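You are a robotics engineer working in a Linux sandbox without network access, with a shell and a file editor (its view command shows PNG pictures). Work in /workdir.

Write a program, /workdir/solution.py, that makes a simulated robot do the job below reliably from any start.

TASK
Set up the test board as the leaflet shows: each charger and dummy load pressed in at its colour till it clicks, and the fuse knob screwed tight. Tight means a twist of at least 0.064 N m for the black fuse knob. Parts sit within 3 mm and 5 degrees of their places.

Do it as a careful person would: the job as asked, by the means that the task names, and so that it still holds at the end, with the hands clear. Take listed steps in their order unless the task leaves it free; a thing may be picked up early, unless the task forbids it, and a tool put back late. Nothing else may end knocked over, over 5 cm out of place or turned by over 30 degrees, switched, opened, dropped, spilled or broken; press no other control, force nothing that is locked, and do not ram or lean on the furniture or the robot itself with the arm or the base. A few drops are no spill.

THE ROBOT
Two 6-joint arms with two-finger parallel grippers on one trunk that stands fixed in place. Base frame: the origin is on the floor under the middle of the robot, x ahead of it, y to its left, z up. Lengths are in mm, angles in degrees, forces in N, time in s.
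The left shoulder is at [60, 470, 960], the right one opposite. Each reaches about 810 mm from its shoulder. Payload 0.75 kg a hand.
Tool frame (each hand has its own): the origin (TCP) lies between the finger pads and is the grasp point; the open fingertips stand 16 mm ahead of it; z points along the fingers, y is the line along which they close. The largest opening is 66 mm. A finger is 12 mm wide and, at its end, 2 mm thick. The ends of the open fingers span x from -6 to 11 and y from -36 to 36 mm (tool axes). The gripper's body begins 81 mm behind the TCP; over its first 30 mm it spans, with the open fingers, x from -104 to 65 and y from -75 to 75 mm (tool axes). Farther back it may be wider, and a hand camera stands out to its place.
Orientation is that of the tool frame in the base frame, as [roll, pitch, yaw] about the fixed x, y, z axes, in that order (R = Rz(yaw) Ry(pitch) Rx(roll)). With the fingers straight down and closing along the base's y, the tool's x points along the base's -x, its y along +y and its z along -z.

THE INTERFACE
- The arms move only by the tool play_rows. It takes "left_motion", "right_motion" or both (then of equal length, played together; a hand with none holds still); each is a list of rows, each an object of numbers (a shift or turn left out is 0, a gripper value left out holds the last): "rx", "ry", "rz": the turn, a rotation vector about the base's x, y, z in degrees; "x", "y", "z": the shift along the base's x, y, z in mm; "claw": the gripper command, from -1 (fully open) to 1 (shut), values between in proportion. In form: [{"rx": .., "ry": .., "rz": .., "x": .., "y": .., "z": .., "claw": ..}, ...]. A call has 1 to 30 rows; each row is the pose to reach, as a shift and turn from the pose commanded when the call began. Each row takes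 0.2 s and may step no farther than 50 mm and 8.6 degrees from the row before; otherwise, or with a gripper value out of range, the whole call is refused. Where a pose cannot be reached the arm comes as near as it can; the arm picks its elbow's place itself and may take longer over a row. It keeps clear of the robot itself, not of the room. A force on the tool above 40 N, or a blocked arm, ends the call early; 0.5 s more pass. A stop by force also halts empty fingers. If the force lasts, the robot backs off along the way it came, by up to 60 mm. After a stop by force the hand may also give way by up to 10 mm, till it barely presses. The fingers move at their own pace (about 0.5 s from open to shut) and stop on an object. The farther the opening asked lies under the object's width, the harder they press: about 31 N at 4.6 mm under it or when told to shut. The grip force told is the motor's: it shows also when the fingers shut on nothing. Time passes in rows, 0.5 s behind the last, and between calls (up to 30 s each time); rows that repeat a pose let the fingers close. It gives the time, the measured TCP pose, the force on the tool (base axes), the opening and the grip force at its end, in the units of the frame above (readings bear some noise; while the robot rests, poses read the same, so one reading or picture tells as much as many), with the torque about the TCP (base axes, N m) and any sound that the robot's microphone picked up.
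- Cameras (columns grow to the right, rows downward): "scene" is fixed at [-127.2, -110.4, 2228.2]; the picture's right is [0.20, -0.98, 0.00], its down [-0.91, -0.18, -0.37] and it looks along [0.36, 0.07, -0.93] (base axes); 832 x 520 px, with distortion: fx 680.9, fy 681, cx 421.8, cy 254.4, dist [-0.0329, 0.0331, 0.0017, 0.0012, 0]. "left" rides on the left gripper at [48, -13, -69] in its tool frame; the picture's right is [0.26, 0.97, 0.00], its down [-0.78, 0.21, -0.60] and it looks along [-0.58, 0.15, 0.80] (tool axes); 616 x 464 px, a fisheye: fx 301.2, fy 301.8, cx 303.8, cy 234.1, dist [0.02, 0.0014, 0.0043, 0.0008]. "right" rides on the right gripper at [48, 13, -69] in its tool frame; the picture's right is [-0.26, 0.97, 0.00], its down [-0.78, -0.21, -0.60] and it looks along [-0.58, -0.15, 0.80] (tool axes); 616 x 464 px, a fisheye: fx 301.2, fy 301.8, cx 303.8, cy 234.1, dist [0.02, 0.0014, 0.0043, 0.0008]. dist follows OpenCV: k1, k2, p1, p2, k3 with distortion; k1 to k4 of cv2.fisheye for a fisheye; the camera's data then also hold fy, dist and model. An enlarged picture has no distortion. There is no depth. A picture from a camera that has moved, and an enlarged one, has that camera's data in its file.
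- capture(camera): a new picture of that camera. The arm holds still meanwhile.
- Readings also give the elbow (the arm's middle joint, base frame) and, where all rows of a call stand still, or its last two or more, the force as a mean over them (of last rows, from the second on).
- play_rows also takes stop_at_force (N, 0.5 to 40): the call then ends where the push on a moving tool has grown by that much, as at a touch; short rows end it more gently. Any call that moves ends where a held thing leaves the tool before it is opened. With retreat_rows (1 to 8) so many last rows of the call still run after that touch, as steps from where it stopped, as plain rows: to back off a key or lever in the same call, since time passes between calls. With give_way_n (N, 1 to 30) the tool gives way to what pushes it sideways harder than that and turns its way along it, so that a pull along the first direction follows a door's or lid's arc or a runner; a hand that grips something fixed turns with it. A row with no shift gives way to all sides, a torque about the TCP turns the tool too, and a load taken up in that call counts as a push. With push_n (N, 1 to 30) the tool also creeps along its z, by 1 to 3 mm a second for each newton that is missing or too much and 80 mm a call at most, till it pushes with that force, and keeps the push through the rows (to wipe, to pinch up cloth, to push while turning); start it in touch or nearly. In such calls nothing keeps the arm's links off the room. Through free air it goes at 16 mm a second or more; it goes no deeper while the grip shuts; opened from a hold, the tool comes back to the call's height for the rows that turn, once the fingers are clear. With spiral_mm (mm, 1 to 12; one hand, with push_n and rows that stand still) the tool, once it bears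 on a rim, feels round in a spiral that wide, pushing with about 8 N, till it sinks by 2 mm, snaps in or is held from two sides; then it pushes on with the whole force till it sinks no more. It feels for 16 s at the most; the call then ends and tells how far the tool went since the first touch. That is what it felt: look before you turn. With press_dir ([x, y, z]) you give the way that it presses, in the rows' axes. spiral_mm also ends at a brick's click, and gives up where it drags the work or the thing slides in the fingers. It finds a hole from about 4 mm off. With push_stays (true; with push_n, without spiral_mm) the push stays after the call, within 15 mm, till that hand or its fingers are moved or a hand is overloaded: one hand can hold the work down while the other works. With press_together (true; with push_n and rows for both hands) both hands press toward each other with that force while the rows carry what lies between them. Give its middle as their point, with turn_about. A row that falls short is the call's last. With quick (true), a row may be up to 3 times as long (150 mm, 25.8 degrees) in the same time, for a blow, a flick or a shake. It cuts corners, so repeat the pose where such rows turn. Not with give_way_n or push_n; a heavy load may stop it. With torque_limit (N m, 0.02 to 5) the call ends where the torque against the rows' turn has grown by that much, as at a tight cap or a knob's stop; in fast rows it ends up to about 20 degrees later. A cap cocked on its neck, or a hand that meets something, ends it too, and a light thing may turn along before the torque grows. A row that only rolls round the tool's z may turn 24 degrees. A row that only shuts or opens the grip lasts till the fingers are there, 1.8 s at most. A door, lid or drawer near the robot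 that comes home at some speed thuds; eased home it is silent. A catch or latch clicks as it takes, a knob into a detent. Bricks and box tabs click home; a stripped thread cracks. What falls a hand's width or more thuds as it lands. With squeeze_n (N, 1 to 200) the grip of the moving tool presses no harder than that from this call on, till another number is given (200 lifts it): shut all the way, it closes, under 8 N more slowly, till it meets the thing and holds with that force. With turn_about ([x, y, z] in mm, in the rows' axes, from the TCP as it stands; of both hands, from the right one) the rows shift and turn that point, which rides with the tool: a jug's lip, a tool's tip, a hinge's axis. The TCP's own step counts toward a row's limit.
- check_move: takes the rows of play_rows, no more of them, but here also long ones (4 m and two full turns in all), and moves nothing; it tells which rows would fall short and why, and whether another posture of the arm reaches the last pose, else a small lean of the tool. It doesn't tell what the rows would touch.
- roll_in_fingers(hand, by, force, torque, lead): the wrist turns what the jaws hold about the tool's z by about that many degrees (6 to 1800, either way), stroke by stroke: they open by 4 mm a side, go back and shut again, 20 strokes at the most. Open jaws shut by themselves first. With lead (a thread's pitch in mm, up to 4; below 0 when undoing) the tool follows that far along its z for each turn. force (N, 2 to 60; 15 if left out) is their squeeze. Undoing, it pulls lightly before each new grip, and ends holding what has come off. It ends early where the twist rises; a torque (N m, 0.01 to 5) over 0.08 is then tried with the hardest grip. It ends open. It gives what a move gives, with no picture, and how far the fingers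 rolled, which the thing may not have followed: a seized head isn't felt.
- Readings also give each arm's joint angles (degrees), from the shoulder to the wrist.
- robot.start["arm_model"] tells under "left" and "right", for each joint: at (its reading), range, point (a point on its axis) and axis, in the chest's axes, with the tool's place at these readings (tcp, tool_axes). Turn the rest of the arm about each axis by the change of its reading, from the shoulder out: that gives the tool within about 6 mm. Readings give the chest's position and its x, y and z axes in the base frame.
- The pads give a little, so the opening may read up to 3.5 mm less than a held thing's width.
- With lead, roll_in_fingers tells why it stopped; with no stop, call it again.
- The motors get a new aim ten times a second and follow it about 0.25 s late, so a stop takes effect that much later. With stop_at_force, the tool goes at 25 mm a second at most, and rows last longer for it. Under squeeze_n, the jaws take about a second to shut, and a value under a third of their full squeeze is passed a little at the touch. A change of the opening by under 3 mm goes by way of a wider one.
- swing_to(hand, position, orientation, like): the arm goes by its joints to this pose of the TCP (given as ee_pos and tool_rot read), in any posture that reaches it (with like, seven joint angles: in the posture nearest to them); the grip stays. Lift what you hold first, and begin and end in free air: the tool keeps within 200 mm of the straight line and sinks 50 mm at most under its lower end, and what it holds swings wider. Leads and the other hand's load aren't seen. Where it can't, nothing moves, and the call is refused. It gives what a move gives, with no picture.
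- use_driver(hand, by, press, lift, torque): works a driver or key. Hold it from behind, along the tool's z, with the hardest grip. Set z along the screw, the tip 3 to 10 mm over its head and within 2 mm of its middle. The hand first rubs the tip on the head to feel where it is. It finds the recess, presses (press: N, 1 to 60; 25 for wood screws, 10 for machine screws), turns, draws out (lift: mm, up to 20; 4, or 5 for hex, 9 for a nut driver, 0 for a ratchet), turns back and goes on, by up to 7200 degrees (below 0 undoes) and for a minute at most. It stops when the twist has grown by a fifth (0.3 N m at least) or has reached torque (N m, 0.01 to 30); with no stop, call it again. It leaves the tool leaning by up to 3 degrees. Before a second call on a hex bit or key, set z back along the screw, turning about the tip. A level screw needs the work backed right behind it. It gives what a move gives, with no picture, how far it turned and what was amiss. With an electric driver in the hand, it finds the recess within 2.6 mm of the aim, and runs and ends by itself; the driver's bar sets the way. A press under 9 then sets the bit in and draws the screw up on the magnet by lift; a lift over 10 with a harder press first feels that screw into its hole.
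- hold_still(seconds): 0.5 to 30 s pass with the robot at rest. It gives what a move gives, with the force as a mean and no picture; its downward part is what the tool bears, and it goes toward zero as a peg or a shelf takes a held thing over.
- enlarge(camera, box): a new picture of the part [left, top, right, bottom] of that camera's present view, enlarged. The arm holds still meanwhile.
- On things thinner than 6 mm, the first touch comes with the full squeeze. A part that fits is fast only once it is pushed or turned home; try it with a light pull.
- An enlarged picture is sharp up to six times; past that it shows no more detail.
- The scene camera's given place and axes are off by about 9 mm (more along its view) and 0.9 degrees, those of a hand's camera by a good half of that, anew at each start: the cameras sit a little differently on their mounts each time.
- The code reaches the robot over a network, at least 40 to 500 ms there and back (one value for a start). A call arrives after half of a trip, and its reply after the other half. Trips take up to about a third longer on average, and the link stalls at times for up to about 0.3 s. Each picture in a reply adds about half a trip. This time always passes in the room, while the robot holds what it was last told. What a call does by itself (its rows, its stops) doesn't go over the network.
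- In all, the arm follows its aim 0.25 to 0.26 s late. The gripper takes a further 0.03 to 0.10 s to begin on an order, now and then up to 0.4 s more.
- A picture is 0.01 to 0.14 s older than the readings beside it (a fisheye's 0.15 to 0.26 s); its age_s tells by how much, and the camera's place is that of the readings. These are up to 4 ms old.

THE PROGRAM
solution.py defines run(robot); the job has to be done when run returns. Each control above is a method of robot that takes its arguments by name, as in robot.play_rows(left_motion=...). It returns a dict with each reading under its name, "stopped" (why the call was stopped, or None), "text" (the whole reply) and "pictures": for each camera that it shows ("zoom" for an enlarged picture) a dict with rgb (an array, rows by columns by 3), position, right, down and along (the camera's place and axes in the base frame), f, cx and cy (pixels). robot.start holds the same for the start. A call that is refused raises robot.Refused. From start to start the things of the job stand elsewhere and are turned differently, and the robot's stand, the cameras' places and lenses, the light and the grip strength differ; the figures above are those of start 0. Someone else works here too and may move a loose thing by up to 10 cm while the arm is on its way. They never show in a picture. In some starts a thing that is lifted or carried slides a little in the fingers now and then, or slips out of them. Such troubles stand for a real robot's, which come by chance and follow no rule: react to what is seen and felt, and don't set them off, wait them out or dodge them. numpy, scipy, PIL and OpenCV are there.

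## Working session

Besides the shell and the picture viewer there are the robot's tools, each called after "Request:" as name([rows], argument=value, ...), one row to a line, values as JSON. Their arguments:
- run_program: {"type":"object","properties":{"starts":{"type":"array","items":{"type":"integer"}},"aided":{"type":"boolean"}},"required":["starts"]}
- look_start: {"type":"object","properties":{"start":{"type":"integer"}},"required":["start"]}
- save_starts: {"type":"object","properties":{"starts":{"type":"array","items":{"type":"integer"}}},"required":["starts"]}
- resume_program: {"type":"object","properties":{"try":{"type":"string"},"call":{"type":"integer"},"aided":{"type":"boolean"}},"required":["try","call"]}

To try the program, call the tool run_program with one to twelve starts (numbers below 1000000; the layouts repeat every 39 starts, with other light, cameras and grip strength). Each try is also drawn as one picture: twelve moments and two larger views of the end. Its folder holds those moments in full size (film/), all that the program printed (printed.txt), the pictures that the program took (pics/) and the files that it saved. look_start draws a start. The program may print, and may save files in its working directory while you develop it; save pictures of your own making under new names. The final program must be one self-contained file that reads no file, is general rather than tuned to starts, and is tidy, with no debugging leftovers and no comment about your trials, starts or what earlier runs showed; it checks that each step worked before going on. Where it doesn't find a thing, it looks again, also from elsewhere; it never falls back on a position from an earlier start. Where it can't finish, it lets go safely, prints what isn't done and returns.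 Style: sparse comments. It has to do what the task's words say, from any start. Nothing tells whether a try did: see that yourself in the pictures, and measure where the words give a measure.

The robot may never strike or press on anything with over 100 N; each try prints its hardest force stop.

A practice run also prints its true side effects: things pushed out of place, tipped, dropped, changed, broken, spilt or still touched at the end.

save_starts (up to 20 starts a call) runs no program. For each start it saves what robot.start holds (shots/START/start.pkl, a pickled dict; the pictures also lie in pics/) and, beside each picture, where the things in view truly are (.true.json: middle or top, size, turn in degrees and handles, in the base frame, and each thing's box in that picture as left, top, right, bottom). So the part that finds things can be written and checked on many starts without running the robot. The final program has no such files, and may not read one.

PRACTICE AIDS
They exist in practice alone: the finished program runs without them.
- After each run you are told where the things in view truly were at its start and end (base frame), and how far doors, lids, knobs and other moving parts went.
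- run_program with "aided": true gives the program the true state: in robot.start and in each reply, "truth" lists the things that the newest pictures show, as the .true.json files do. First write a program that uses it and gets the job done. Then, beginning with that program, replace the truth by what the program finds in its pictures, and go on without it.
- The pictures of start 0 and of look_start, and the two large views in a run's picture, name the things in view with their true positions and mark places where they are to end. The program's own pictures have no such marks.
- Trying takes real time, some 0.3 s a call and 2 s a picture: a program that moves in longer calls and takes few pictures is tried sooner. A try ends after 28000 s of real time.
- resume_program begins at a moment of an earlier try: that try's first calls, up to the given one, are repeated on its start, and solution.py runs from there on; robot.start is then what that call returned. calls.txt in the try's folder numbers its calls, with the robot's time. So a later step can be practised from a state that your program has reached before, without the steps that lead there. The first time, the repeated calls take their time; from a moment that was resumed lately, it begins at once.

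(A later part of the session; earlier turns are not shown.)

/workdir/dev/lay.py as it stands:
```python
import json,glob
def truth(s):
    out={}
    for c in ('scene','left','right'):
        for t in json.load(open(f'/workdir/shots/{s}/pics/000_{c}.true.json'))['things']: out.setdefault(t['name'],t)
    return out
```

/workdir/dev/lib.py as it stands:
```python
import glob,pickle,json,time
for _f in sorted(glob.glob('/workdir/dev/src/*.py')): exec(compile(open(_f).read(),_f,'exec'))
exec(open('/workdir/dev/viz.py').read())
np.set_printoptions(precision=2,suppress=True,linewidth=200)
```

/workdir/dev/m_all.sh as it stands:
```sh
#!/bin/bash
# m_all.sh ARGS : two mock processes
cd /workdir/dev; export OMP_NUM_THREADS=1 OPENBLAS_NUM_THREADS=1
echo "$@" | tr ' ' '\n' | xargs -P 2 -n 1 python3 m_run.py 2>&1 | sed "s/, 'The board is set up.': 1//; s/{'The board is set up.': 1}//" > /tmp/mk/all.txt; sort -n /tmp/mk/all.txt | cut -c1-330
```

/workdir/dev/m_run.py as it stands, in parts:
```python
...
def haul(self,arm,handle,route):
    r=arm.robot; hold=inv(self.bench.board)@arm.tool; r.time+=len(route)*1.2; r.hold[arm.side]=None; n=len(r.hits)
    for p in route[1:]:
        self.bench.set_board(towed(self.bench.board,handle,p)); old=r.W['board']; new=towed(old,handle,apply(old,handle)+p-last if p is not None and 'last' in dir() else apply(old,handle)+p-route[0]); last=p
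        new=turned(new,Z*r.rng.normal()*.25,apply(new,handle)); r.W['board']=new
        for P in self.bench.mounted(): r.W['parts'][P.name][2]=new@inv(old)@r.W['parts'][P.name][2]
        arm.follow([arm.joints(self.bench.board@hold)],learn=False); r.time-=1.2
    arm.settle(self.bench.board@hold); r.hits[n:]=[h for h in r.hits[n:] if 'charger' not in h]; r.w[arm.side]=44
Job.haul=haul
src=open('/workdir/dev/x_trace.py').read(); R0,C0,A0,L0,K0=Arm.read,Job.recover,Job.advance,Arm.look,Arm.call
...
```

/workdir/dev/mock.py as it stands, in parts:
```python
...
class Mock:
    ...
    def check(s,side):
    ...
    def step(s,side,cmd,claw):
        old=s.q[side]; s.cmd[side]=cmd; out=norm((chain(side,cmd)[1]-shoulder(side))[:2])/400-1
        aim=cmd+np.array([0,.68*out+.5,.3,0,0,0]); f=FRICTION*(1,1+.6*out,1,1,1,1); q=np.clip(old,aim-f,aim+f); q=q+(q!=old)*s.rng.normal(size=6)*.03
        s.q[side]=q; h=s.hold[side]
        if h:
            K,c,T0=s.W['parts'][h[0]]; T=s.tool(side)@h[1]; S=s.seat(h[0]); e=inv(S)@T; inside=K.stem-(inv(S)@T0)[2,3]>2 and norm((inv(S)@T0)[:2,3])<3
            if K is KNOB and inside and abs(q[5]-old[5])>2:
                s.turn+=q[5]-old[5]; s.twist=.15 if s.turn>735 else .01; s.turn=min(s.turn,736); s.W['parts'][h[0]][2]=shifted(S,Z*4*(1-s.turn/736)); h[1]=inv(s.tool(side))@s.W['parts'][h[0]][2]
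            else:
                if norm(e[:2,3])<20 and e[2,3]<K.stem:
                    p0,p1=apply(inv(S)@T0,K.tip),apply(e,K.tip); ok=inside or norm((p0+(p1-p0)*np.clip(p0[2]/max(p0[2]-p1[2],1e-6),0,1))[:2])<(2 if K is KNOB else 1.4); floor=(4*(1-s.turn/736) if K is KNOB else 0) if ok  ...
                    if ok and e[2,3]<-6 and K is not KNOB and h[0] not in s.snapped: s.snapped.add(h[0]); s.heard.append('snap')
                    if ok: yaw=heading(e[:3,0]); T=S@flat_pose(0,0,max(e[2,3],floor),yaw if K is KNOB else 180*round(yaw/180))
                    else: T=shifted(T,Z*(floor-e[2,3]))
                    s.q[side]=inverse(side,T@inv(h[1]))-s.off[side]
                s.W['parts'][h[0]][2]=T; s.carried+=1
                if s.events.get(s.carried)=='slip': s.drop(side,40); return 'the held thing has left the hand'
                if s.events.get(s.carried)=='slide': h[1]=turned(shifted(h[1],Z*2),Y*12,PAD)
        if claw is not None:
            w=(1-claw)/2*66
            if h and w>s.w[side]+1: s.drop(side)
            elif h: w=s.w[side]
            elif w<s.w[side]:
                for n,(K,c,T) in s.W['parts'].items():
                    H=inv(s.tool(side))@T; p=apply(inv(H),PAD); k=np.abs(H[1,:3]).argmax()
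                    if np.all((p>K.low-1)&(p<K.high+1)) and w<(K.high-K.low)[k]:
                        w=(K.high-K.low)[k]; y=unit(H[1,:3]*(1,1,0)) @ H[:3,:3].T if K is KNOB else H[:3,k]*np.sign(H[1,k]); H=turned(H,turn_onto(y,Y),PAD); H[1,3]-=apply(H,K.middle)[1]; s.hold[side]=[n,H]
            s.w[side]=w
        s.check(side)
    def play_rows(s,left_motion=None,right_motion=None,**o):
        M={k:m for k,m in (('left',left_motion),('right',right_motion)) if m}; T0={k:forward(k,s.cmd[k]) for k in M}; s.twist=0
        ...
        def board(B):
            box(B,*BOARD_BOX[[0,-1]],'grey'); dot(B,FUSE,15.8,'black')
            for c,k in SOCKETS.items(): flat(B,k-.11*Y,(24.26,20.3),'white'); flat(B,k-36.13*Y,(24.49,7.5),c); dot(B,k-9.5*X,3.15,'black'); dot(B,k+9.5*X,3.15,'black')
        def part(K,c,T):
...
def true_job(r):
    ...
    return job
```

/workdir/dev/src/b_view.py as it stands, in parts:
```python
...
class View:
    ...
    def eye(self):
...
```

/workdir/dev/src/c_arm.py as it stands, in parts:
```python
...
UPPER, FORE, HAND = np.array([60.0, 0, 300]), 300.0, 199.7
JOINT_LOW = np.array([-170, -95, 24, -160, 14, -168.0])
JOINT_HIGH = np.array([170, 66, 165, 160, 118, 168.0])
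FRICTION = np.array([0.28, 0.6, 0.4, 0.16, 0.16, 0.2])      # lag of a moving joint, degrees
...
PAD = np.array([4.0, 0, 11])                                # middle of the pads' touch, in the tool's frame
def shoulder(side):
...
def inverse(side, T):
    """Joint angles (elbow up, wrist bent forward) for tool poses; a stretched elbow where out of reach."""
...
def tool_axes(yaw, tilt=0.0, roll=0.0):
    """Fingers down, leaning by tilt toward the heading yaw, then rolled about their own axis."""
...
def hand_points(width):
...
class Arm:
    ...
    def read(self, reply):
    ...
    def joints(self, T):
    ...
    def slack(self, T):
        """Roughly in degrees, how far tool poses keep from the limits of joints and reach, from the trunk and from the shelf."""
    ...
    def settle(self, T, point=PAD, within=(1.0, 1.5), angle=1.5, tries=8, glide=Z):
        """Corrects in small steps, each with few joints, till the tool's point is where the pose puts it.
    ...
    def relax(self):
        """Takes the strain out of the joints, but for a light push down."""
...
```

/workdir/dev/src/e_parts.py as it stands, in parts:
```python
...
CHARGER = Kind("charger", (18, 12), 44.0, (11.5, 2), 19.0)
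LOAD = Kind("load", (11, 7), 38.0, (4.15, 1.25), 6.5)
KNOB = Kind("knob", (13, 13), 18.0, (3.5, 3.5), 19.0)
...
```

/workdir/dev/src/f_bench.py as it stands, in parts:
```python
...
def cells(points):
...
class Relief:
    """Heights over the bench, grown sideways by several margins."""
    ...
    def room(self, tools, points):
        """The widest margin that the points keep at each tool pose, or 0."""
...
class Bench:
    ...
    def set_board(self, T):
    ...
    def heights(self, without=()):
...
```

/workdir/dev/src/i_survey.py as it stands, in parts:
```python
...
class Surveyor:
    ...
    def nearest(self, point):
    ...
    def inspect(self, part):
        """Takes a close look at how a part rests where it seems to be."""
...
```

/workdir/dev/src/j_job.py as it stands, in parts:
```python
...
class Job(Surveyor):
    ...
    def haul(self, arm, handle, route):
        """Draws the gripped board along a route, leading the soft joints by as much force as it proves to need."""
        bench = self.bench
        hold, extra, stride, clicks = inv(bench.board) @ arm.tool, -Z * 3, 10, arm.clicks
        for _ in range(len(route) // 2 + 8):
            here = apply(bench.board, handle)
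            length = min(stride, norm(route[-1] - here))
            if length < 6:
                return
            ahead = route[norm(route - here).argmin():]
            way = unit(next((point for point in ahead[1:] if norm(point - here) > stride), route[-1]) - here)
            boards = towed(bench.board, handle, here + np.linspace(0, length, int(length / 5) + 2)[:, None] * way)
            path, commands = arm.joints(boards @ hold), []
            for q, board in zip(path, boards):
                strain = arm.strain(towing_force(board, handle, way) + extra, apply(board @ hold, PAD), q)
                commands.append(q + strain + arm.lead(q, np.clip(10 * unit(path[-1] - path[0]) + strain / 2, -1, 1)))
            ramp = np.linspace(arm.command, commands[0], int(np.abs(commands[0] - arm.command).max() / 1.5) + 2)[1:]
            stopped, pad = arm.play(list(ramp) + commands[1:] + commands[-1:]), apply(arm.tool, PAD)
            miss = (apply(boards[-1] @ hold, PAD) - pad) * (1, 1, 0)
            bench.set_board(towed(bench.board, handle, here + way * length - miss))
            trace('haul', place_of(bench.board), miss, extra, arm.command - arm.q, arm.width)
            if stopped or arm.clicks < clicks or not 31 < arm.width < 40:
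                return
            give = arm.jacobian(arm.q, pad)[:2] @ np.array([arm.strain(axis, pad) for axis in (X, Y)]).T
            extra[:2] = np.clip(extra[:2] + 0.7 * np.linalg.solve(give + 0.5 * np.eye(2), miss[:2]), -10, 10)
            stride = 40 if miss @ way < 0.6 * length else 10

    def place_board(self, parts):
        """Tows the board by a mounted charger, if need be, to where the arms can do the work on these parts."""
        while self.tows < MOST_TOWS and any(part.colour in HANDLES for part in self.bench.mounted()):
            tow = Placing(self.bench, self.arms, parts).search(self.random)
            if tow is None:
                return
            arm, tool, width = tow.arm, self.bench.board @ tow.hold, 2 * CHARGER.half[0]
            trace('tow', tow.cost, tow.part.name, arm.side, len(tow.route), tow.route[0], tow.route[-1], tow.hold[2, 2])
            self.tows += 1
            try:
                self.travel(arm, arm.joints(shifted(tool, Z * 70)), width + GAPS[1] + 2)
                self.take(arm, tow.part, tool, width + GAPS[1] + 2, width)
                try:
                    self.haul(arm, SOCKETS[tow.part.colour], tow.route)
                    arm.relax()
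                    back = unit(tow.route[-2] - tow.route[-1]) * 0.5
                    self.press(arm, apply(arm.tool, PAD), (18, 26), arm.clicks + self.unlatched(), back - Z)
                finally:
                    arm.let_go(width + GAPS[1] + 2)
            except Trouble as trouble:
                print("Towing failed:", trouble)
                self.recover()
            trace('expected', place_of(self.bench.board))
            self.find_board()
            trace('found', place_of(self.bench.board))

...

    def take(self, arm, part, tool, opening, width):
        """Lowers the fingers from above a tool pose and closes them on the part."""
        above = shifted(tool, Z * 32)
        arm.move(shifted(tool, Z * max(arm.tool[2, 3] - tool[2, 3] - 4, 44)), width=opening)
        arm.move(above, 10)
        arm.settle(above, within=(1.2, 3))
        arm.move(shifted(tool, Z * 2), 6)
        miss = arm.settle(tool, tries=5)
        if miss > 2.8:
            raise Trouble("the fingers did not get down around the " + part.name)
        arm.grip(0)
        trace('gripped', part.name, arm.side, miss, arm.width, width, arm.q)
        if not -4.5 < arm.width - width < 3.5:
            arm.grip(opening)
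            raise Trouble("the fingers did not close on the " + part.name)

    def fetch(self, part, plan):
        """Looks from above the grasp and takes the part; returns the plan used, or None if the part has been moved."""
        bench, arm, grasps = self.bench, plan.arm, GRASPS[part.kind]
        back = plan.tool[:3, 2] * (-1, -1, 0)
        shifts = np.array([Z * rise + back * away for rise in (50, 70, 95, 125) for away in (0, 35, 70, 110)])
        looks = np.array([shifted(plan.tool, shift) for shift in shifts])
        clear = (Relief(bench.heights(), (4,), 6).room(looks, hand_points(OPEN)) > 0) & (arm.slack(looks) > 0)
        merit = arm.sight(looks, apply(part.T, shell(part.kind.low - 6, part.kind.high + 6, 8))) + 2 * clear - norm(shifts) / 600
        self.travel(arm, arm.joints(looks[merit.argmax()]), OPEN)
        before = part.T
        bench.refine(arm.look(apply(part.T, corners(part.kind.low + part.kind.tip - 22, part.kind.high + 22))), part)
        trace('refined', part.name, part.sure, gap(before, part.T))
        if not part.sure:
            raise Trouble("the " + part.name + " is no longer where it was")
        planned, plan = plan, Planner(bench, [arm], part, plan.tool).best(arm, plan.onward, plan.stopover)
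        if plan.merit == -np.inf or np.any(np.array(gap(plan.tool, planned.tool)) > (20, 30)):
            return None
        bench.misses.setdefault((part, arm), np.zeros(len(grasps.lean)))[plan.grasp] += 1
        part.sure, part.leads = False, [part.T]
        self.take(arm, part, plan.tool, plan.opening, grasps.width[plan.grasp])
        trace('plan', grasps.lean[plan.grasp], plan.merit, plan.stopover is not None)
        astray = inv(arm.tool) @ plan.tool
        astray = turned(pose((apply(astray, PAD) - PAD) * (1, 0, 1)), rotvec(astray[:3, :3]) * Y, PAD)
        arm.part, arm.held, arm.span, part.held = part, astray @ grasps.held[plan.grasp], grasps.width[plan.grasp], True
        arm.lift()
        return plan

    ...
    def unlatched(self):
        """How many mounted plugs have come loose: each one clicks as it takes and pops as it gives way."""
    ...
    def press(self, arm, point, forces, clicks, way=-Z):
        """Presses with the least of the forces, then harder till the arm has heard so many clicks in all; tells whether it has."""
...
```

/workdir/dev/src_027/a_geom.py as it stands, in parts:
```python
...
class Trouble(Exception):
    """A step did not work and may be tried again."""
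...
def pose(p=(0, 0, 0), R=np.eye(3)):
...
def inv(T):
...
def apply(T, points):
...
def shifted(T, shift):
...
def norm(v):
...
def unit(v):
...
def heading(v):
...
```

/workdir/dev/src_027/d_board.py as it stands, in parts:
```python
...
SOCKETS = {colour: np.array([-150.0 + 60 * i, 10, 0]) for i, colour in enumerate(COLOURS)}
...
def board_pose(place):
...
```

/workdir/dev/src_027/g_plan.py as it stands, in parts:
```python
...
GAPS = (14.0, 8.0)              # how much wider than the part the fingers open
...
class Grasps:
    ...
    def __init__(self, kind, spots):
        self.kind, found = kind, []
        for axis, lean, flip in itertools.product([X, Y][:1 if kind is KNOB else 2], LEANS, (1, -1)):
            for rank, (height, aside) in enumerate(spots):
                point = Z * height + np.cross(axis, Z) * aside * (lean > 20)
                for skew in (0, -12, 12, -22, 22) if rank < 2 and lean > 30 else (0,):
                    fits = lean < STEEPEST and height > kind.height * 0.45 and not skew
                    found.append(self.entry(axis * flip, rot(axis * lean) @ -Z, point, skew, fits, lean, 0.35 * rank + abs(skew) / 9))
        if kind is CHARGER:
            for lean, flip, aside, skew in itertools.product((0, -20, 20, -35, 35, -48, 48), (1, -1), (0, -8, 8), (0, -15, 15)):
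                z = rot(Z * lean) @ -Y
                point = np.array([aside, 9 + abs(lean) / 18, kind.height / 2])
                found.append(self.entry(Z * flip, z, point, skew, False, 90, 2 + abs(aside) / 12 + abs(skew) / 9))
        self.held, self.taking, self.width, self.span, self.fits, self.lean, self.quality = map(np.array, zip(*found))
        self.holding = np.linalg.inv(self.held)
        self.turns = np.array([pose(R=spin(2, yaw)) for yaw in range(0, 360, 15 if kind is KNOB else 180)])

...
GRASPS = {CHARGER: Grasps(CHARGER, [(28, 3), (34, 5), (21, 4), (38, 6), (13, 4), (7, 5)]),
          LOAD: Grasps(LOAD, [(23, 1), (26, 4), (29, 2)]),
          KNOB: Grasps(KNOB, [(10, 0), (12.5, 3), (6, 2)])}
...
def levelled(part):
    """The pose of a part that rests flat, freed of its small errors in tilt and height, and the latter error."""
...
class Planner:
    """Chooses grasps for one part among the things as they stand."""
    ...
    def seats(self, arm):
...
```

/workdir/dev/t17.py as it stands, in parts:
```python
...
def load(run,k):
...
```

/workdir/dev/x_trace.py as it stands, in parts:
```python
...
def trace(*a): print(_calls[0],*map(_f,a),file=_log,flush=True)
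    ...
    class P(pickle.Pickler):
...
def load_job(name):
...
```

View /workdir/v/a.png

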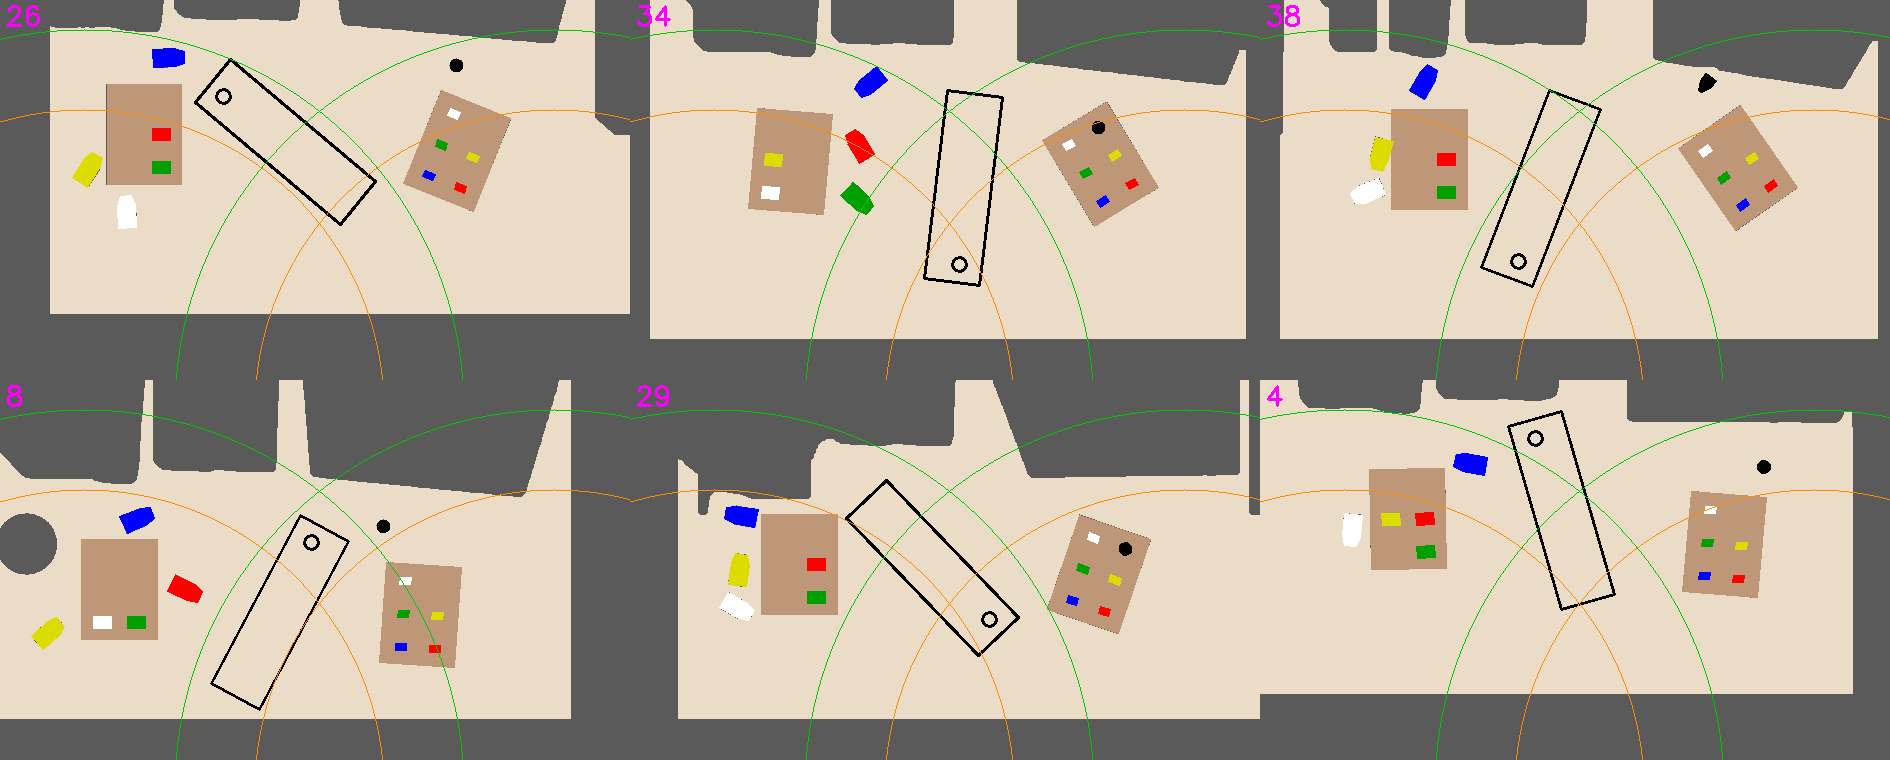

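```bash
cd /workdir/dev; cat > t54.py <<'EOF'
import sys; exec(open('/workdir/dev/t50.py').read()); exec(open('/workdir/dev/mock.py').read())
job=load_job('/workdir/runs/030_start82/job499.pkl'); b=job.bench; P=b.parts[2]
b.set_board(board_pose((381.14,-174.27,70.77)))
pl=Planner(b,job.arms,P); m=pl.picks[job.arms[0]][0]; G=GRASPS[CHARGER]
for k in np.argsort(-(m+G.quality))[:5]: print('run030 blue',m[k],G.lean[k],G.width[k],G.span[k],G.quality[k])
print(len(G.lean),len(GRASPS[LOAD].lean),len(GRASPS[KNOB].lean))
rng=np.random.default_rng(0)
for s,name in ((26,'blue charger'),(34,'blue charger'),(38,'black knob'),(29,'blue charger'),(3,'blue charger'),(33,'blue charger'),(21,'black knob')):
    job=true_job(Mock(s)); b=job.bench; P=next(p for p in b.parts if p.name==name); K=P.kind
    for o in b.parts:
        if o is not P and o.kind in (CHARGER,K) or K is KNOB and o is not P: o.T=None
    rel=Relief(b.heights([P]),above=1.5); arm=job.nearest(P.T[:3,3]); mid=apply(P.T,K.middle); n=40000
    T=np.tile(np.eye(4),(n,1,1)); tilt=rng.uniform(0,64,n); yaw=heading(mid-shoulder(arm.side))+rng.uniform(-60,60,n); roll=rng.uniform(-180,180,n)
    T[:,:3,:3]=tool_axes(yaw,tilt,roll); pt=mid+np.c_[rng.uniform(-10,10,(n,2)),rng.uniform(-2,8,n)]; T[:,:3,3]=pt-T[:,:3,:3]@PAD
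    ok=np.abs(T[:,2,1])<.3; sl=np.minimum(arm.slack(T),arm.slack(pose(Z*45)@T)+2); ok&=sl>1
    y=T[:,:3,1]; skew=np.degrees(np.arccos(np.abs(y@P.T[:3,:3]).max(1))); span=np.ptp(y@apply(P.T,K.body).T,axis=1)
    idx=np.nonzero(ok)[0]; room=np.array([rel.room(T[i],hand_points(min(span[i]+8,66))) for i in idx[:3000]]); good=idx[:3000][room>0]
    print(s,name,'reach ok',len(idx),'room ok',len(good))
    for i in good[np.argsort(skew[good])][:6]: print('   skew %.0f tilt %.0f yaw %.0f roll %.0f slack %.1f span %.0f ytilt %.2f'%(skew[i],tilt[i],yaw[i]-heading(mid-shoulder(arm.side)),roll[i],sl[i],span[i],T[i,2,1]),apply(inv(P.T),pt[i]))
EOF
python3 t54.py
```

```text
run030 blue 2.6877150500861493 90 44 44 -1.4
run030 blue 2.8809140927200945 90 44 44 -2.0666666666666664
run030 blue 2.4387228737049558 90 44 44 -2.0666666666666664
run030 blue 2.1073893984580065 90 44 44 -2.0666666666666664
run030 blue 0.030786530350279007 90 44 44 -1.4
758 476 238
26 blue charger reach ok 389 room ok 1
   skew 11 tilt 40 yaw 4 roll -17 slack 1.5 span 49 ytilt -0.19 [-8.83 -7.76 26.46]
34 blue charger reach ok 53 room ok 17
   skew 17 tilt 49 yaw -6 roll 22 slack 1.6 span 44 ytilt 0.29 [ 1.29 -6.67 15.33]
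   skew 20 tilt 50 yaw -4 roll 1 slack 1.0 span 49 ytilt 0.02 [ 8.33 -1.49 18.25]
   skew 28 tilt 47 yaw 3 roll 1 slack 1.4 span 53 ytilt 0.01 [ 0.25 -5.27 12.23]
   skew 28 tilt 51 yaw 8 roll 11 slack 1.7 span 55 ytilt 0.14 [ 6.37 -7.4  17.65]
   skew 28 tilt 48 yaw 11 roll 14 slack 1.2 span 55 ytilt 0.18 [ 2.59 -4.8  12.74]
   skew 29 tilt 46 yaw 2 roll -3 slack 1.2 span 54 ytilt -0.04 [ 4.77 -6.67 14.66]
38 black knob reach ok 2328 room ok 439
   skew 11 tilt 37 yaw 17 roll -17 slack 5.6 span 23 ytilt -0.17 [-0.32  7.51  1.63]
   skew 12 tilt 39 yaw 18 roll -7 slack 6.5 span 23 ytilt -0.08 [-4.2   4.09  0.8 ]
   skew 12 tilt 41 yaw 17 roll 166 slack 8.3 span 23 ytilt 0.15 [-1.61  7.05 -2.21]
   skew 12 tilt 35 yaw 15 roll 159 slack 5.4 span 23 ytilt 0.20 [ 0.94  4.15 -2.95]
   skew 13 tilt 35 yaw 13 roll 160 slack 5.2 span 23 ytilt 0.20 [ 2.06  1.55 -2.2 ]
   skew 13 tilt 35 yaw 15 roll 157 slack 6.1 span 23 ytilt 0.22 [-6.34  3.4   1.56]
29 blue charger reach ok 19128 room ok 61
   skew 2 tilt 27 yaw -8 roll -5 slack 7.5 span 45 ytilt -0.04 [-3.96  2.86 14.66]
   skew 3 tilt 30 yaw -7 roll 179 slack 1.9 span 46 ytilt 0.00 [ 0.78  7.75 11.99]
   skew 3 tilt 23 yaw -11 roll 172 slack 3.6 span 45 ytilt 0.06 [-1.97  0.41 15.86]
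   skew 6 tilt 25 yaw -7 roll 3 slack 12.1 span 48 ytilt 0.02 [ 2.3   5.56 13.78]
   skew 7 tilt 25 yaw -12 roll -1 slack 12.1 span 49 ytilt -0.01 [ 1.55  6.63 12.13]
   skew 7 tilt 52 yaw -11 roll -1 slack 7.8 span 49 ytilt -0.01 [-7.31  2.24 14.65]
3 blue charger reach ok 1574 room ok 188
   skew 1 tilt 39 yaw 8 roll -179 slack 4.5 span 45 ytilt -0.01 [-2.12 -1.92 20.52]
   skew 1 tilt 39 yaw 9 roll 1 slack 2.1 span 45 ytilt 0.01 [ 3.36  2.18 28.85]
   skew 2 tilt 37 yaw 10 roll -179 slack 1.3 span 45 ytilt -0.01 [ 6.48  1.69 26.2 ]
   skew 2 tilt 34 yaw 10 roll -179 slack 3.9 span 45 ytilt -0.01 [-6.    3.77 14.67]
   skew 2 tilt 36 yaw 11 roll 2 slack 1.3 span 46 ytilt 0.02 [ 0.51  5.85 18.11]
   skew 2 tilt 42 yaw 9 roll -177 slack 6.6 span 45 ytilt -0.04 [-2.97  7.49 22.43]
33 blue charger reach ok 1231 room ok 103
   skew 0 tilt 38 yaw -6 roll 1 slack 1.8 span 36 ytilt 0.01 [-7.67  6.88 21.97]
   skew 2 tilt 43 yaw -8 roll -3 slack 2.0 span 37 ytilt -0.03 [ 3.72  7.68 28.8 ]
   skew 3 tilt 37 yaw -10 roll 178 slack 4.0 span 38 ytilt 0.02 [4.93 0.61 9.66]
   skew 3 tilt 37 yaw -7 roll -3 slack 1.8 span 38 ytilt -0.03 [-11.01   1.38  18.79]
   skew 3 tilt 37 yaw -12 roll 178 slack 3.0 span 39 ytilt 0.02 [ 7.9   6.07 15.29]
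   skew 4 tilt 36 yaw -2 roll 1 slack 2.0 span 39 ytilt 0.01 [ 3.7   5.03 15.  ]
21 black knob reach ok 2700 room ok 851
   skew 1 tilt 36 yaw -19 roll 0 slack 1.5 span 26 ytilt 0.00 [-0.36  1.52 14.35]
   skew 1 tilt 33 yaw -19 roll 179 slack 1.5 span 26 ytilt 0.01 [ 8.72 -1.09 17.42]
   skew 1 tilt 38 yaw -19 roll 179 slack 5.4 span 26 ytilt 0.02 [-5.37 -6.9   9.8 ]
   skew 1 tilt 41 yaw -19 roll -2 slack 4.8 span 26 ytilt -0.02 [ 7.14 -7.72 18.85]
   skew 2 tilt 35 yaw -16 roll 2 slack 3.8 span 26 ytilt 0.02 [ 7.21 -3.18 12.24]
   skew 2 tilt 31 yaw -22 roll 178 slack 1.4 span 26 ytilt 0.02 [-8.81 -4.42  4.76]
```

```bash
cd /workdir/dev; python3 - <<'EOF'
exec(open('lib.py').read())
st=pickle.load(open('/workdir/shots/0/start.pkl','rb'))
for j in st['arm_model']['left']['joints'] if isinstance(st['arm_model']['left'],dict) and 'joints' in st['arm_model']['left'] else st['arm_model']['left'].items(): print(j)
for r,tilt in ((731,45),(731,50),(721,40),(721,48),(700,40)):
    R=tool_axes(0,tilt); T=pose(np.array([60+r,470,764])-R@PAD,R); print(r,tilt,inverse('left',T),norm(T[:3,3]-HAND*T[:3,2]-shoulder('left')), inverse('left',shifted(T,Z*45)))
EOF
```

```text
('at', [5.58, -14.95, 0.0, 107.63, 0.06, 88.44, 5.52])
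('range', [[-175.0, 175.0], [-104.0, 70.0], [0.0, 0.0], [2.0, 178.0], [-175.0, 175.0], [-105.0, 126.0], [-175.0, 175.0]])
('point', [[60.0, 470.0, -48.0], [60.0, 470.0, 0.0], [60.0, 470.0, 0.0], [40.2, 471.9, 305.2], [239.1, 452.5, 295.9], [338.5, 442.8, 291.2], [336.4, 442.9, 186.5]])
('axis', [[0.0, 0.0, -1.0], [0.0972, 0.9953, 0.0], [0.0, 0.0, 0.0], [0.0972, 0.9953, 0.0], [-0.9942, 0.0971, 0.0466], [0.0972, 0.9953, -0.001], [0.0194, -0.0009, 0.9998]])
('slides', [False, False, False, False, False, False, False])
('tcp', [334.7, 443.0, 91.5])
('tool_axes', [[-0.9998, 0.0002, 0.0186], [0.0003, 1.0, 0.0009], [-0.0186, 0.0009, -0.9998]])
731 45 [ 0.   68.59 40.42  0.   25.99  0.  ] 586.5001643826438 [ 0.   63.59 41.64  0.   29.77  0.  ]
731 50 [ 0.   66.23 48.07  0.   15.71  0.  ] 575.037626943744 [ 0.   60.94 49.68  0.   19.38  0.  ]
721 40 [ 0.   68.55 38.07  0.   33.38  0.  ] 589.4938454196116 [ 0.   63.88 38.65  0.   37.46  0.  ]
721 48 [ 0.   64.15 51.27  0.   16.58  0.  ] 569.4696642833526 [ 0.   58.99 52.54  0.   20.47  0.  ]
700 40 [ 0.   61.88 51.79  0.   26.33  0.  ] 568.5257980024452 [ 0.   57.14 52.2   0.   30.67  0.  ]
```

```bash
cd /workdir/dev; cat > ed.py <<'EOF'
def sub(p,pairs):
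    s=open(p).read()
    for a,b in pairs:
        assert s.count(a)==1,(p,a,s.count(a))
        s=s.replace(a,b)
    open(p,'w').write(s)
EOF
python3 - <<'EOF'
from ed import sub
sub('src/c_arm.py',[('[170, 66, 165,','[170, 69, 165,')])
sub('src/g_plan.py',[('(0, -12, 12, -22, 22) if rank < 2 and lean > 30','(0, -12, 12, -22, 22, -32, 32)[:7 if rank == 0 else 5] if rank < 2 and lean > 30'),
 ])
sub('src/j_job.py',[('''    def take(self, arm, part, tool, opening, width):
        """Lowers the fingers from above a tool pose and closes them on the part."""''','''    def take(self, arm, part, tool, opening, widths):
        """Lowers the fingers from above a tool pose and closes them on the part, which should be of a width between these."""'''),
('if not -4.5 < arm.width - width < 3.5:','if not min(widths) - 4.5 < arm.width < max(widths) + 2:'),
("arm.width, width, arm.q)","arm.width, widths, arm.q)"),
('width + GAPS[1] + 2, width)','width + GAPS[1] + 2, [width])'),
('plan.opening, grasps.width[plan.grasp])','plan.opening, (grasps.width[plan.grasp], grasps.span[plan.grasp]))'),
('astray @ grasps.held[plan.grasp], grasps.width[plan.grasp], True','astray @ grasps.held[plan.grasp], round(arm.width + 1), True'),
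])
sub('mock.py',[('''        s.check(side)
''','''        n=len(s.hits); s.check(side)
        if len(s.hits)>n:
            import inspect; trace('HIT',s.hits[n:],side,s.tool_now[:3,3],[f.function for f in inspect.stack()[3:9]])
''')])
EOF
time ./m_all.sh 26 34 38 8 29 2 6 24; for s in 26 34 38 8 29 2 6 24; do echo == $s; grep HIT /tmp/mk/$s/trace.txt | awk '{k=$1 $3; if (k!=l) print; l=k}' | cut -c1-200; done
```

```text
2 OK  cpu 30 t 646 pics 45 tows 1 grips 13 {'block': 1, 'board': 18} 
6 OK  cpu 31 t 626 pics 47 tows 1 grips 14 {'block': 6, 'green charger': 12} 
8 OK  cpu 56 t 865 pics 56 tows 3 grips 17 {'board': 25, 'green charger': 18} {'there is no way to mount red load': 1, 'seat of red load was not where it should be': 1}
24 OK  cpu 35 t 704 pics 51 tows 1 grips 15 {'board': 19, 'table': 5} 
26 BAD cpu 59 t 672 pics 46 tows 2 grips 13 {'red charger': 16} {'there is no way to mount blue charger': 8, 'Not done: blue charger is not mounted, blue load is not mounted': 1}
29 OK  cpu 48 t 704 pics 53 tows 2 grips 16 {'board': 19, 'table': 10, 'block': 3, 'red charger': 1} {'there is no way to mount blue charger': 1}
34 BAD cpu 54 t 533 pics 41 tows 1 grips 11 {'board': 9} {'there is no way to mount blue charger': 8, 'Not done: blue charger is not mounted, blue load is not mounted': 1}
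38 OK  cpu 43 t 678 pics 49 tows 1 grips 14 {'green charger': 15} 
== 26
136 HIT ['red charger'] left [481.63 -32.37 828.42] ['_c', 'play', 'follow', 'haul', 'place_board', 'advance']
219 HIT ['red charger'] right [ 361.38 -328.82 826.2 ] ['_c', 'play', 'press', 'place_board', 'advance', '_a']
222 HIT ['red charger'] right [ 358.95 -325.16 822.11] ['_c', 'play', 'relax', 'let_go', 'place_board', 'advance']
224 HIT ['red charger'] right [ 358.95 -325.16 822.11] ['_c', 'play', 'grip', 'let_go', 'place_board', 'advance']
225 HIT ['red charger'] right [ 359.06 -324.88 826.37] ['_c', 'play', 'follow', 'go', 'lift', 'let_go']
== 34
139 HIT ['green charger'] left [400.42 -11.89 830.92] ['_c', 'play', 'follow', 'haul', 'place_board', 'advance']
149 HIT ['board'] left [346.3 42.75 809.52] ['_c', 'play', 'press', 'place_board', 'advance', '_a']
151 HIT ['board'] left [346.69 43.35 808.57] ['_c', 'play', 'relax', 'let_go', 'place_board', 'advance']
153 HIT ['board'] left [346.69 43.35 808.57] ['_c', 'play', 'grip', 'let_go', 'place_board', 'advance']
== 38
151 HIT ['green charger'] left [333.07 117.88 820.29] ['_c', 'play', 'press', 'place_board', 'advance', '_a']
154 HIT ['green charger'] left [335.1 120.95 817.2 ] ['_c', 'play', 'relax', 'let_go', 'place_board', 'advance']
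155 HIT ['green charger'] left [335.1 120.95 817.2 ] ['_c', 'play', 'grip', 'let_go', 'place_board', 'advance']
156 HIT ['green charger'] left [335.14 120.92 821.19] ['_c', 'play', 'follow', 'go', 'lift', 'let_go']
== 8
167 HIT ['board'] right [456.38 -15.95 811.37] ['_c', 'play', 'press', 'place_board', 'advance', '_a']
170 HIT ['board'] right [450.55 -17.8 799.58] ['_c', 'play', 'relax', 'let_go', 'place_board', 'advance']
171 HIT ['board'] right [450.55 -17.8 799.58] ['_c', 'play', 'grip', 'let_go', 'place_board', 'advance']
173 HIT ['board'] right [450.59 -17.76 804.03] ['_c', 'play', 'follow', 'go', 'lift', 'let_go']
241 HIT ['white charger'] left [329.43 189.37 834.67] ['_c', 'play', 'follow', 'haul', 'place_board', 'advance']
273 HIT ['green charger'] right [387.1 94.07 831.72] ['_c', 'play', 'follow', 'haul', 'place_board', 'advance']
288 HIT ['green charger'] right [374.08 86.28 831.35] ['_c', 'play', 'follow', 'haul', 'place_board', 'advance']
289 HIT ['green charger'] right [277.62 17.95 816.57] ['_c', 'play', 'press', 'place_board', 'advance', '_a']
292 HIT ['green charger', 'board'] right [282.27 10.82 803.63] ['_c', 'play', 'relax', 'let_go', 'place_board', 'advance']
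293 HIT ['green charger', 'board'] right [282.14 10.8 803.55] ['_c', 'play', 'grip', 'let_go', 'place_board', 'advance']
294 HIT ['green charger', 'board'] right [282.27 10.31 808.2 ] ['_c', 'play', 'follow', 'go', 'lift', 'let_go']
== 29
140 HIT ['red charger'] left [657.18 116.95 827.25] ['_c', 'play', 'follow', 'haul', 'place_board', 'advance']
140 HIT ['board'] left [649.5 120.16 790.08] ['_c', 'play', 'press', 'place_board', 'advance', '_a']
140 HIT ['table', 'board'] left [637.25 126.46 761.15] ['_c', 'play', 'press', 'place_board', 'advance', '_a']
143 HIT ['table', 'board'] left [636.15 126.6 758.69] ['_c', 'play', 'relax', 'let_go', 'place_board', 'advance']
144 HIT ['table', 'board'] left [636.15 126.6 758.69] ['_c', 'play', 'grip', 'let_go', 'place_board', 'advance']
146 HIT ['table', 'board'] left [636.38 126.9 762.08] ['_c', 'play', 'follow', 'go', 'lift', 'let_go']
146 HIT ['board'] left [636.26 127.01 766.55] ['_c', 'play', 'follow', 'go', 'lift', 'let_go']
201 HIT ['green charger'] right [471.79 -45.15 824.03] ['_c', 'play', 'follow', 'haul', 'place_board', 'advance']
214 HIT ['green charger'] right [436.05 -54.66 832.55] ['_c', 'play', 'follow', 'haul', 'place_board', 'advance']
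387 HIT ['block'] left [596.95 395.27 771.79] ['_c', 'play', 'grip', 'take', 'fetch', 'advance']
389 HIT ['block'] left [596.98 395.17 775.4 ] ['_c', 'play', 'follow', 'go', 'lift', 'fetch']
== 2
162 HIT ['red charger'] left [536.27 94.72 835.47] ['_c', 'play', 'follow', 'haul', 'place_board', 'advance']
162 HIT ['board'] left [559.26 51.36 813.07] ['_c', 'play', 'press', 'place_board', 'advance', '_a']
165 HIT ['board'] left [554.22 71.73 778.32] ['_c', 'play', 'relax', 'let_go', 'place_board', 'advance']
167 HIT ['board'] left [554.22 71.73 778.32] ['_c', 'play', 'grip', 'let_go', 'place_board', 'advance']
168 HIT ['board'] left [554.28 71.64 782.72] ['_c', 'play', 'follow', 'go', 'lift', 'let_go']
233 HIT ['block'] left [559.77 339.17 798.34] ['_c', 'play', 'follow', 'go', 'lift', 'fetch']
== 6
146 HIT ['green charger'] right [345.99 -96.42 817.93] ['_c', 'play', 'press', 'place_board', 'advance', '_a']
148 HIT ['green charger'] right [346.83 -96.98 817.64] ['_c', 'play', 'relax', 'let_go', 'place_board', 'advance']
151 HIT ['green charger'] right [347.06 -96.7 822.32] ['_c', 'play', 'follow', 'go', 'lift', 'let_go']
241 HIT ['block'] left [506.52 406.95 778.19] ['_c', 'play', 'grip', 'take', 'fetch', 'advance']
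243 HIT ['block'] left [506.66 406.95 782.5 ] ['_c', 'play', 'follow', 'go', 'lift', 'fetch']
== 24
135 HIT ['white charger'] left [526.43 11.47 835.07] ['_c', 'play', 'follow', 'haul', 'place_board', 'advance']
141 HIT ['board'] left [533.49 -5.5 808.76] ['_c', 'play', 'press', 'place_board', 'advance', '_a']
144 HIT ['table', 'board'] left [527.99 15.36 770.52] ['_c', 'play', 'relax', 'let_go', 'place_board', 'advance']
145 HIT ['table', 'board'] left [527.99 15.36 770.52] ['_c', 'play', 'grip', 'let_go', 'place_board', 'advance']
146 HIT ['board'] left [527.52 15.38 774.05] ['_c', 'play', 'follow', 'go', 'lift', 'let_go']
real	3m8.184s
user	5m39.635s
sys	0m5.095s
```

```bash
cd /workdir/dev; python3 - <<'EOF'
from ed import sub
sub('src/j_job.py',[('''            if stopped or arm.clicks < clicks or not 31 < arm.width < 40:
                return
''','''            if stopped or not 31 < arm.width < 40:
                raise Trouble("the board does not follow")
            if arm.clicks < clicks:
                return
'''),
('''                    self.haul(arm, SOCKETS[tow.part.colour], tow.route)
                    arm.relax()
                    back = unit(tow.route[-2] - tow.route[-1]) * 0.5
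                    self.press(arm, apply(arm.tool, PAD), (18, 26), arm.clicks + self.unlatched(), back - Z)
''','''                    self.haul(arm, SOCKETS[tow.part.colour], tow.route)
                    self.reseat(arm, unit(tow.route[-2] - tow.route[-1]))
'''),
('''    def place_board(self, parts):''','''    def reseat(self, arm, back):
        """Presses the gripped charger down and back upright, since towing pries it up a little."""
        arm.relax()
        self.press(arm, apply(arm.tool, PAD), (18, 26), arm.clicks + self.unlatched(), 0.5 * back - Z)

    def place_board(self, parts):''')])
sub('m_run.py',[("Job.haul=haul","Job.haul=haul; Job.reseat=lambda s,a,b:None"),("arm.settle(self.bench.board@hold); r.hits","r.quiet=0; arm.settle(self.bench.board@hold); r.hits")])
EOF
cat > t55.py <<'EOF'
import sys; exec(open('/workdir/dev/t50.py').read()); exec(open('/workdir/dev/mock.py').read())
for s in (26,34,29):
    f=sorted(glob.glob(f'/tmp/mk/{s}/job*.pkl'),key=lambda f:int(f.split('job')[-1][:-4]))
    for name in f:
        job=load_job(name); b=job.bench; P=b.parts[2]
        if P.failures>=1: break
    arm=job.arms[0]; G=GRASPS[CHARGER]; pl=Planner(b,job.arms,P); T,_=levelled(P)
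    print(s,name,b.clutter,'picks',np.sum(pl.picks[arm][0]>-np.inf),'seats',[np.sum(pl.seats(a)>-np.inf) for a in job.arms])
    tools=T@G.turns@G.taking[:,None]; sl=np.minimum(arm.slack(tools),arm.slack(pose(Z*45)@tools)+2); able=(np.abs(tools[...,2,1])<.22)&(tools[...,2,2]<-.43)
    for k,j in sorted(zip(*np.nonzero(able)),key=lambda kj:-sl[kj])[:12]:
        pts=apply(tools[k,j],hand_points(min(G.span[k]+8,66))); d=pts[:,2]-pl.relief.layers[...,0][cells(pts)]; w=d.argmin()
        print('  lean',G.lean[k],G.width[k],G.span[k],'slack %.1f'%sl[k,j],'tilt %.0f'%np.degrees(np.arccos(-tools[k,j,2,2])),'room %.1f'%d[w],hand_points(44)[w],pts[w,2].round(),arm.joints(tools[k,j]).round())
EOF
python3 t55.py
```

```text
26 /tmp/mk/26/job436.pkl 35 picks 0 seats [np.int64(0), np.int64(99)]
  lean 90 44 44 slack 7.0 tilt 48 room -10.9 [-109.   26. -104.] 767.0 [-17.  62.  55.  41.  22. 127.]
  lean 90 44 44 slack 6.5 tilt 48 room -4.0 [ 70. -28. -62.] 773.0 [-17.  63.  53.  38.  23. -49.]
  lean 90 44 44 slack 5.1 tilt 48 room -10.9 [-109.   26. -104.] 767.0 [-17.  64.  51.  38.  23. 131.]
  lean 90 44 44 slack 4.4 tilt 48 room -4.0 [ 70. -28. -62.] 773.0 [-17.  65.  48.  35.  25. -45.]
  lean 90 44 56 slack 4.1 tilt 48 room -4.0 [ 70. -28. -62.] 773.0 [-12.  65.  48.  -1.  19.   1.]
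  lean 90 44 52 slack 3.1 tilt 48 room -4.0 [ 70. -28. -62.] 773.0 [-13.  63.  52.  -0.  17.   0.]
  lean 90 44 44 slack 3.0 tilt 48 room -10.9 [-109.   26. -104.] 767.0 [-17.  66.  47.  35.  25. 135.]
  lean 90 44 44 slack 2.1 tilt 48 room -4.0 [ 70. -28. -62.] 773.0 [-16.  67.  44.  32.  27. -42.]
  lean 90 44 56 slack 1.5 tilt 48 room -10.9 [-109.  -26. -104.] 767.0 [-21.  68.  43.  48.  38. 112.]
  lean 90 44 56 slack 1.1 tilt 48 room -4.0 [ 70. -28. -62.] 773.0 [-13.  61.  56.   0.  15.  -0.]
  lean 90 44 56 slack 0.8 tilt 48 room -4.0 [ 70.   0. -62.] 773.0 [-20.  68.  41.  46.  39. -66.]
  lean 90 44 44 slack 0.1 tilt 35 room 14.1 [-1.  24.5 16.5] 766.0 [-16.  69.  34.  15.  44. 154.]
34 /tmp/mk/34/job306.pkl 35 picks 0 seats [np.int64(76), np.int64(80)]
  lean 143 36 36 slack 2.0 tilt 53 room -31.5 [-109.    0. -104.] 746.0 [ -18.   67.   49.  -61.   31. -101.]
  lean 143 36 36 slack 1.7 tilt 53 room -19.3 [ 70.   0. -62.] 758.0 [-18.  67.  47. -58.  31.  76.]
  lean 143 36 47 slack 1.0 tilt 53 room -33.5 [-109.    0. -104.] 744.0 [ -22.   68.   47.  -48.   19. -123.]
  lean 143 36 47 slack 0.5 tilt 53 room -2.0 [ 70.  14. -94.] 775.0 [-22.  68.  45. -44.  20.  53.]
  lean 143 36 36 slack 0.4 tilt 53 room -32.5 [-109.    0. -104.] 745.0 [ -18.   69.   46.  -58.   31. -104.]
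  lean 143 36 59 slack 0.2 tilt 53 room 6.6 [ 11.  -22.   16.5] 758.0 [-25.  68.  45. -14.  14.  16.]
  lean 143 36 60 slack 0.0 tilt 53 room 4.6 [ 11.  -22.   16.5] 756.0 [-28.  67.  48.  28.  14. -33.]
  lean 143 36 36 slack 0.0 tilt 53 room -20.3 [ 70.   0. -62.] 757.0 [-18.  69.  44. -56.  32.  73.]
  lean 135 36 36 slack -0.1 tilt 45 room -9.1 [-109.   26. -104.] 768.0 [ -19.   69.   40.  -39.   38. -123.]
  lean 143 36 49 slack -0.3 tilt 53 room -31.5 [-109.    0. -104.] 746.0 [ -22.   69.   44.  -44.   20. -128.]
  lean 135 36 60 slack -0.5 tilt 45 room 6.1 [-1.  22.  16.5] 758.0 [-28.  70.  39.  13.  27. 163.]
  lean 143 36 49 slack -0.9 tilt 53 room -0.0 [ 70.  28. -94.] 777.0 [-22.  70.  41. -40.  22.  48.]
29 /tmp/mk/29/job375.pkl 70 picks 1 seats [np.int64(40), np.int64(83)]
  lean 55 36 60 slack 23.6 tilt 35 room 1.2 [-22.27 -45.73 -41.  ] 823.0 [-18.  45.  83.  47.  46. -98.]
  lean 55 36 60 slack 23.4 tilt 35 room -2.5 [-10.62  23.7  -11.5 ] 775.0 [-19.  46.  84.  47.  46.  81.]
  lean 90 44 56 slack 23.2 tilt 20 room -13.0 [ 11.  -24.5  16.5] 765.0 [ -4.  42.  83. -12.  37.  30.]
  lean 70 36 60 slack 23.2 tilt 20 room -31.6 [ 14.96  34.4  -11.5 ] 790.0 [-14.  46.  77.  23.  49. 104.]
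  lean 70 36 60 slack 22.8 tilt 20 room -38.8 [ -7.87 -31.57  -3.5 ] 783.0 [-13.  46.  76.  23.  50. -75.]
  lean 48 36 60 slack 22.8 tilt 42 room -2.4 [ 70. -28. -62.] 775.0 [ -21.   46.   86.   58.   47. -109.]
  lean 48 36 60 slack 22.4 tilt 42 room -5.6 [-10.62  23.7  -11.5 ] 772.0 [-21.  47.  86.  59.  47.  69.]
  lean 90 44 52 slack 22.0 tilt 20 room -10.9 [  5.  -24.5  16.5] 767.0 [ -4.  41.  85. -12.  36.  30.]
  lean 110 36 60 slack 21.8 tilt 20 room -39.5 [ 13.83 -31.57  -3.5 ] 782.0 [  0.  47.  75. -23.  53. -98.]
  lean 125 36 60 slack 21.6 tilt 35 room -16.0 [ 29.03  49.48 -56.  ] 806.0 [  5.  47.  79. -45.  52. 101.]
  lean 110 36 60 slack 21.6 tilt 20 room -38.8 [-7.87 31.57 -3.5 ] 783.0 [ -0.  47.  74. -23.  54.  81.]
  lean 90 44 56 slack 21.5 tilt 20 room -13.0 [ 11.  -22.   16.5] 765.0 [ -8.  42.  83.   7.  36. -18.]
```

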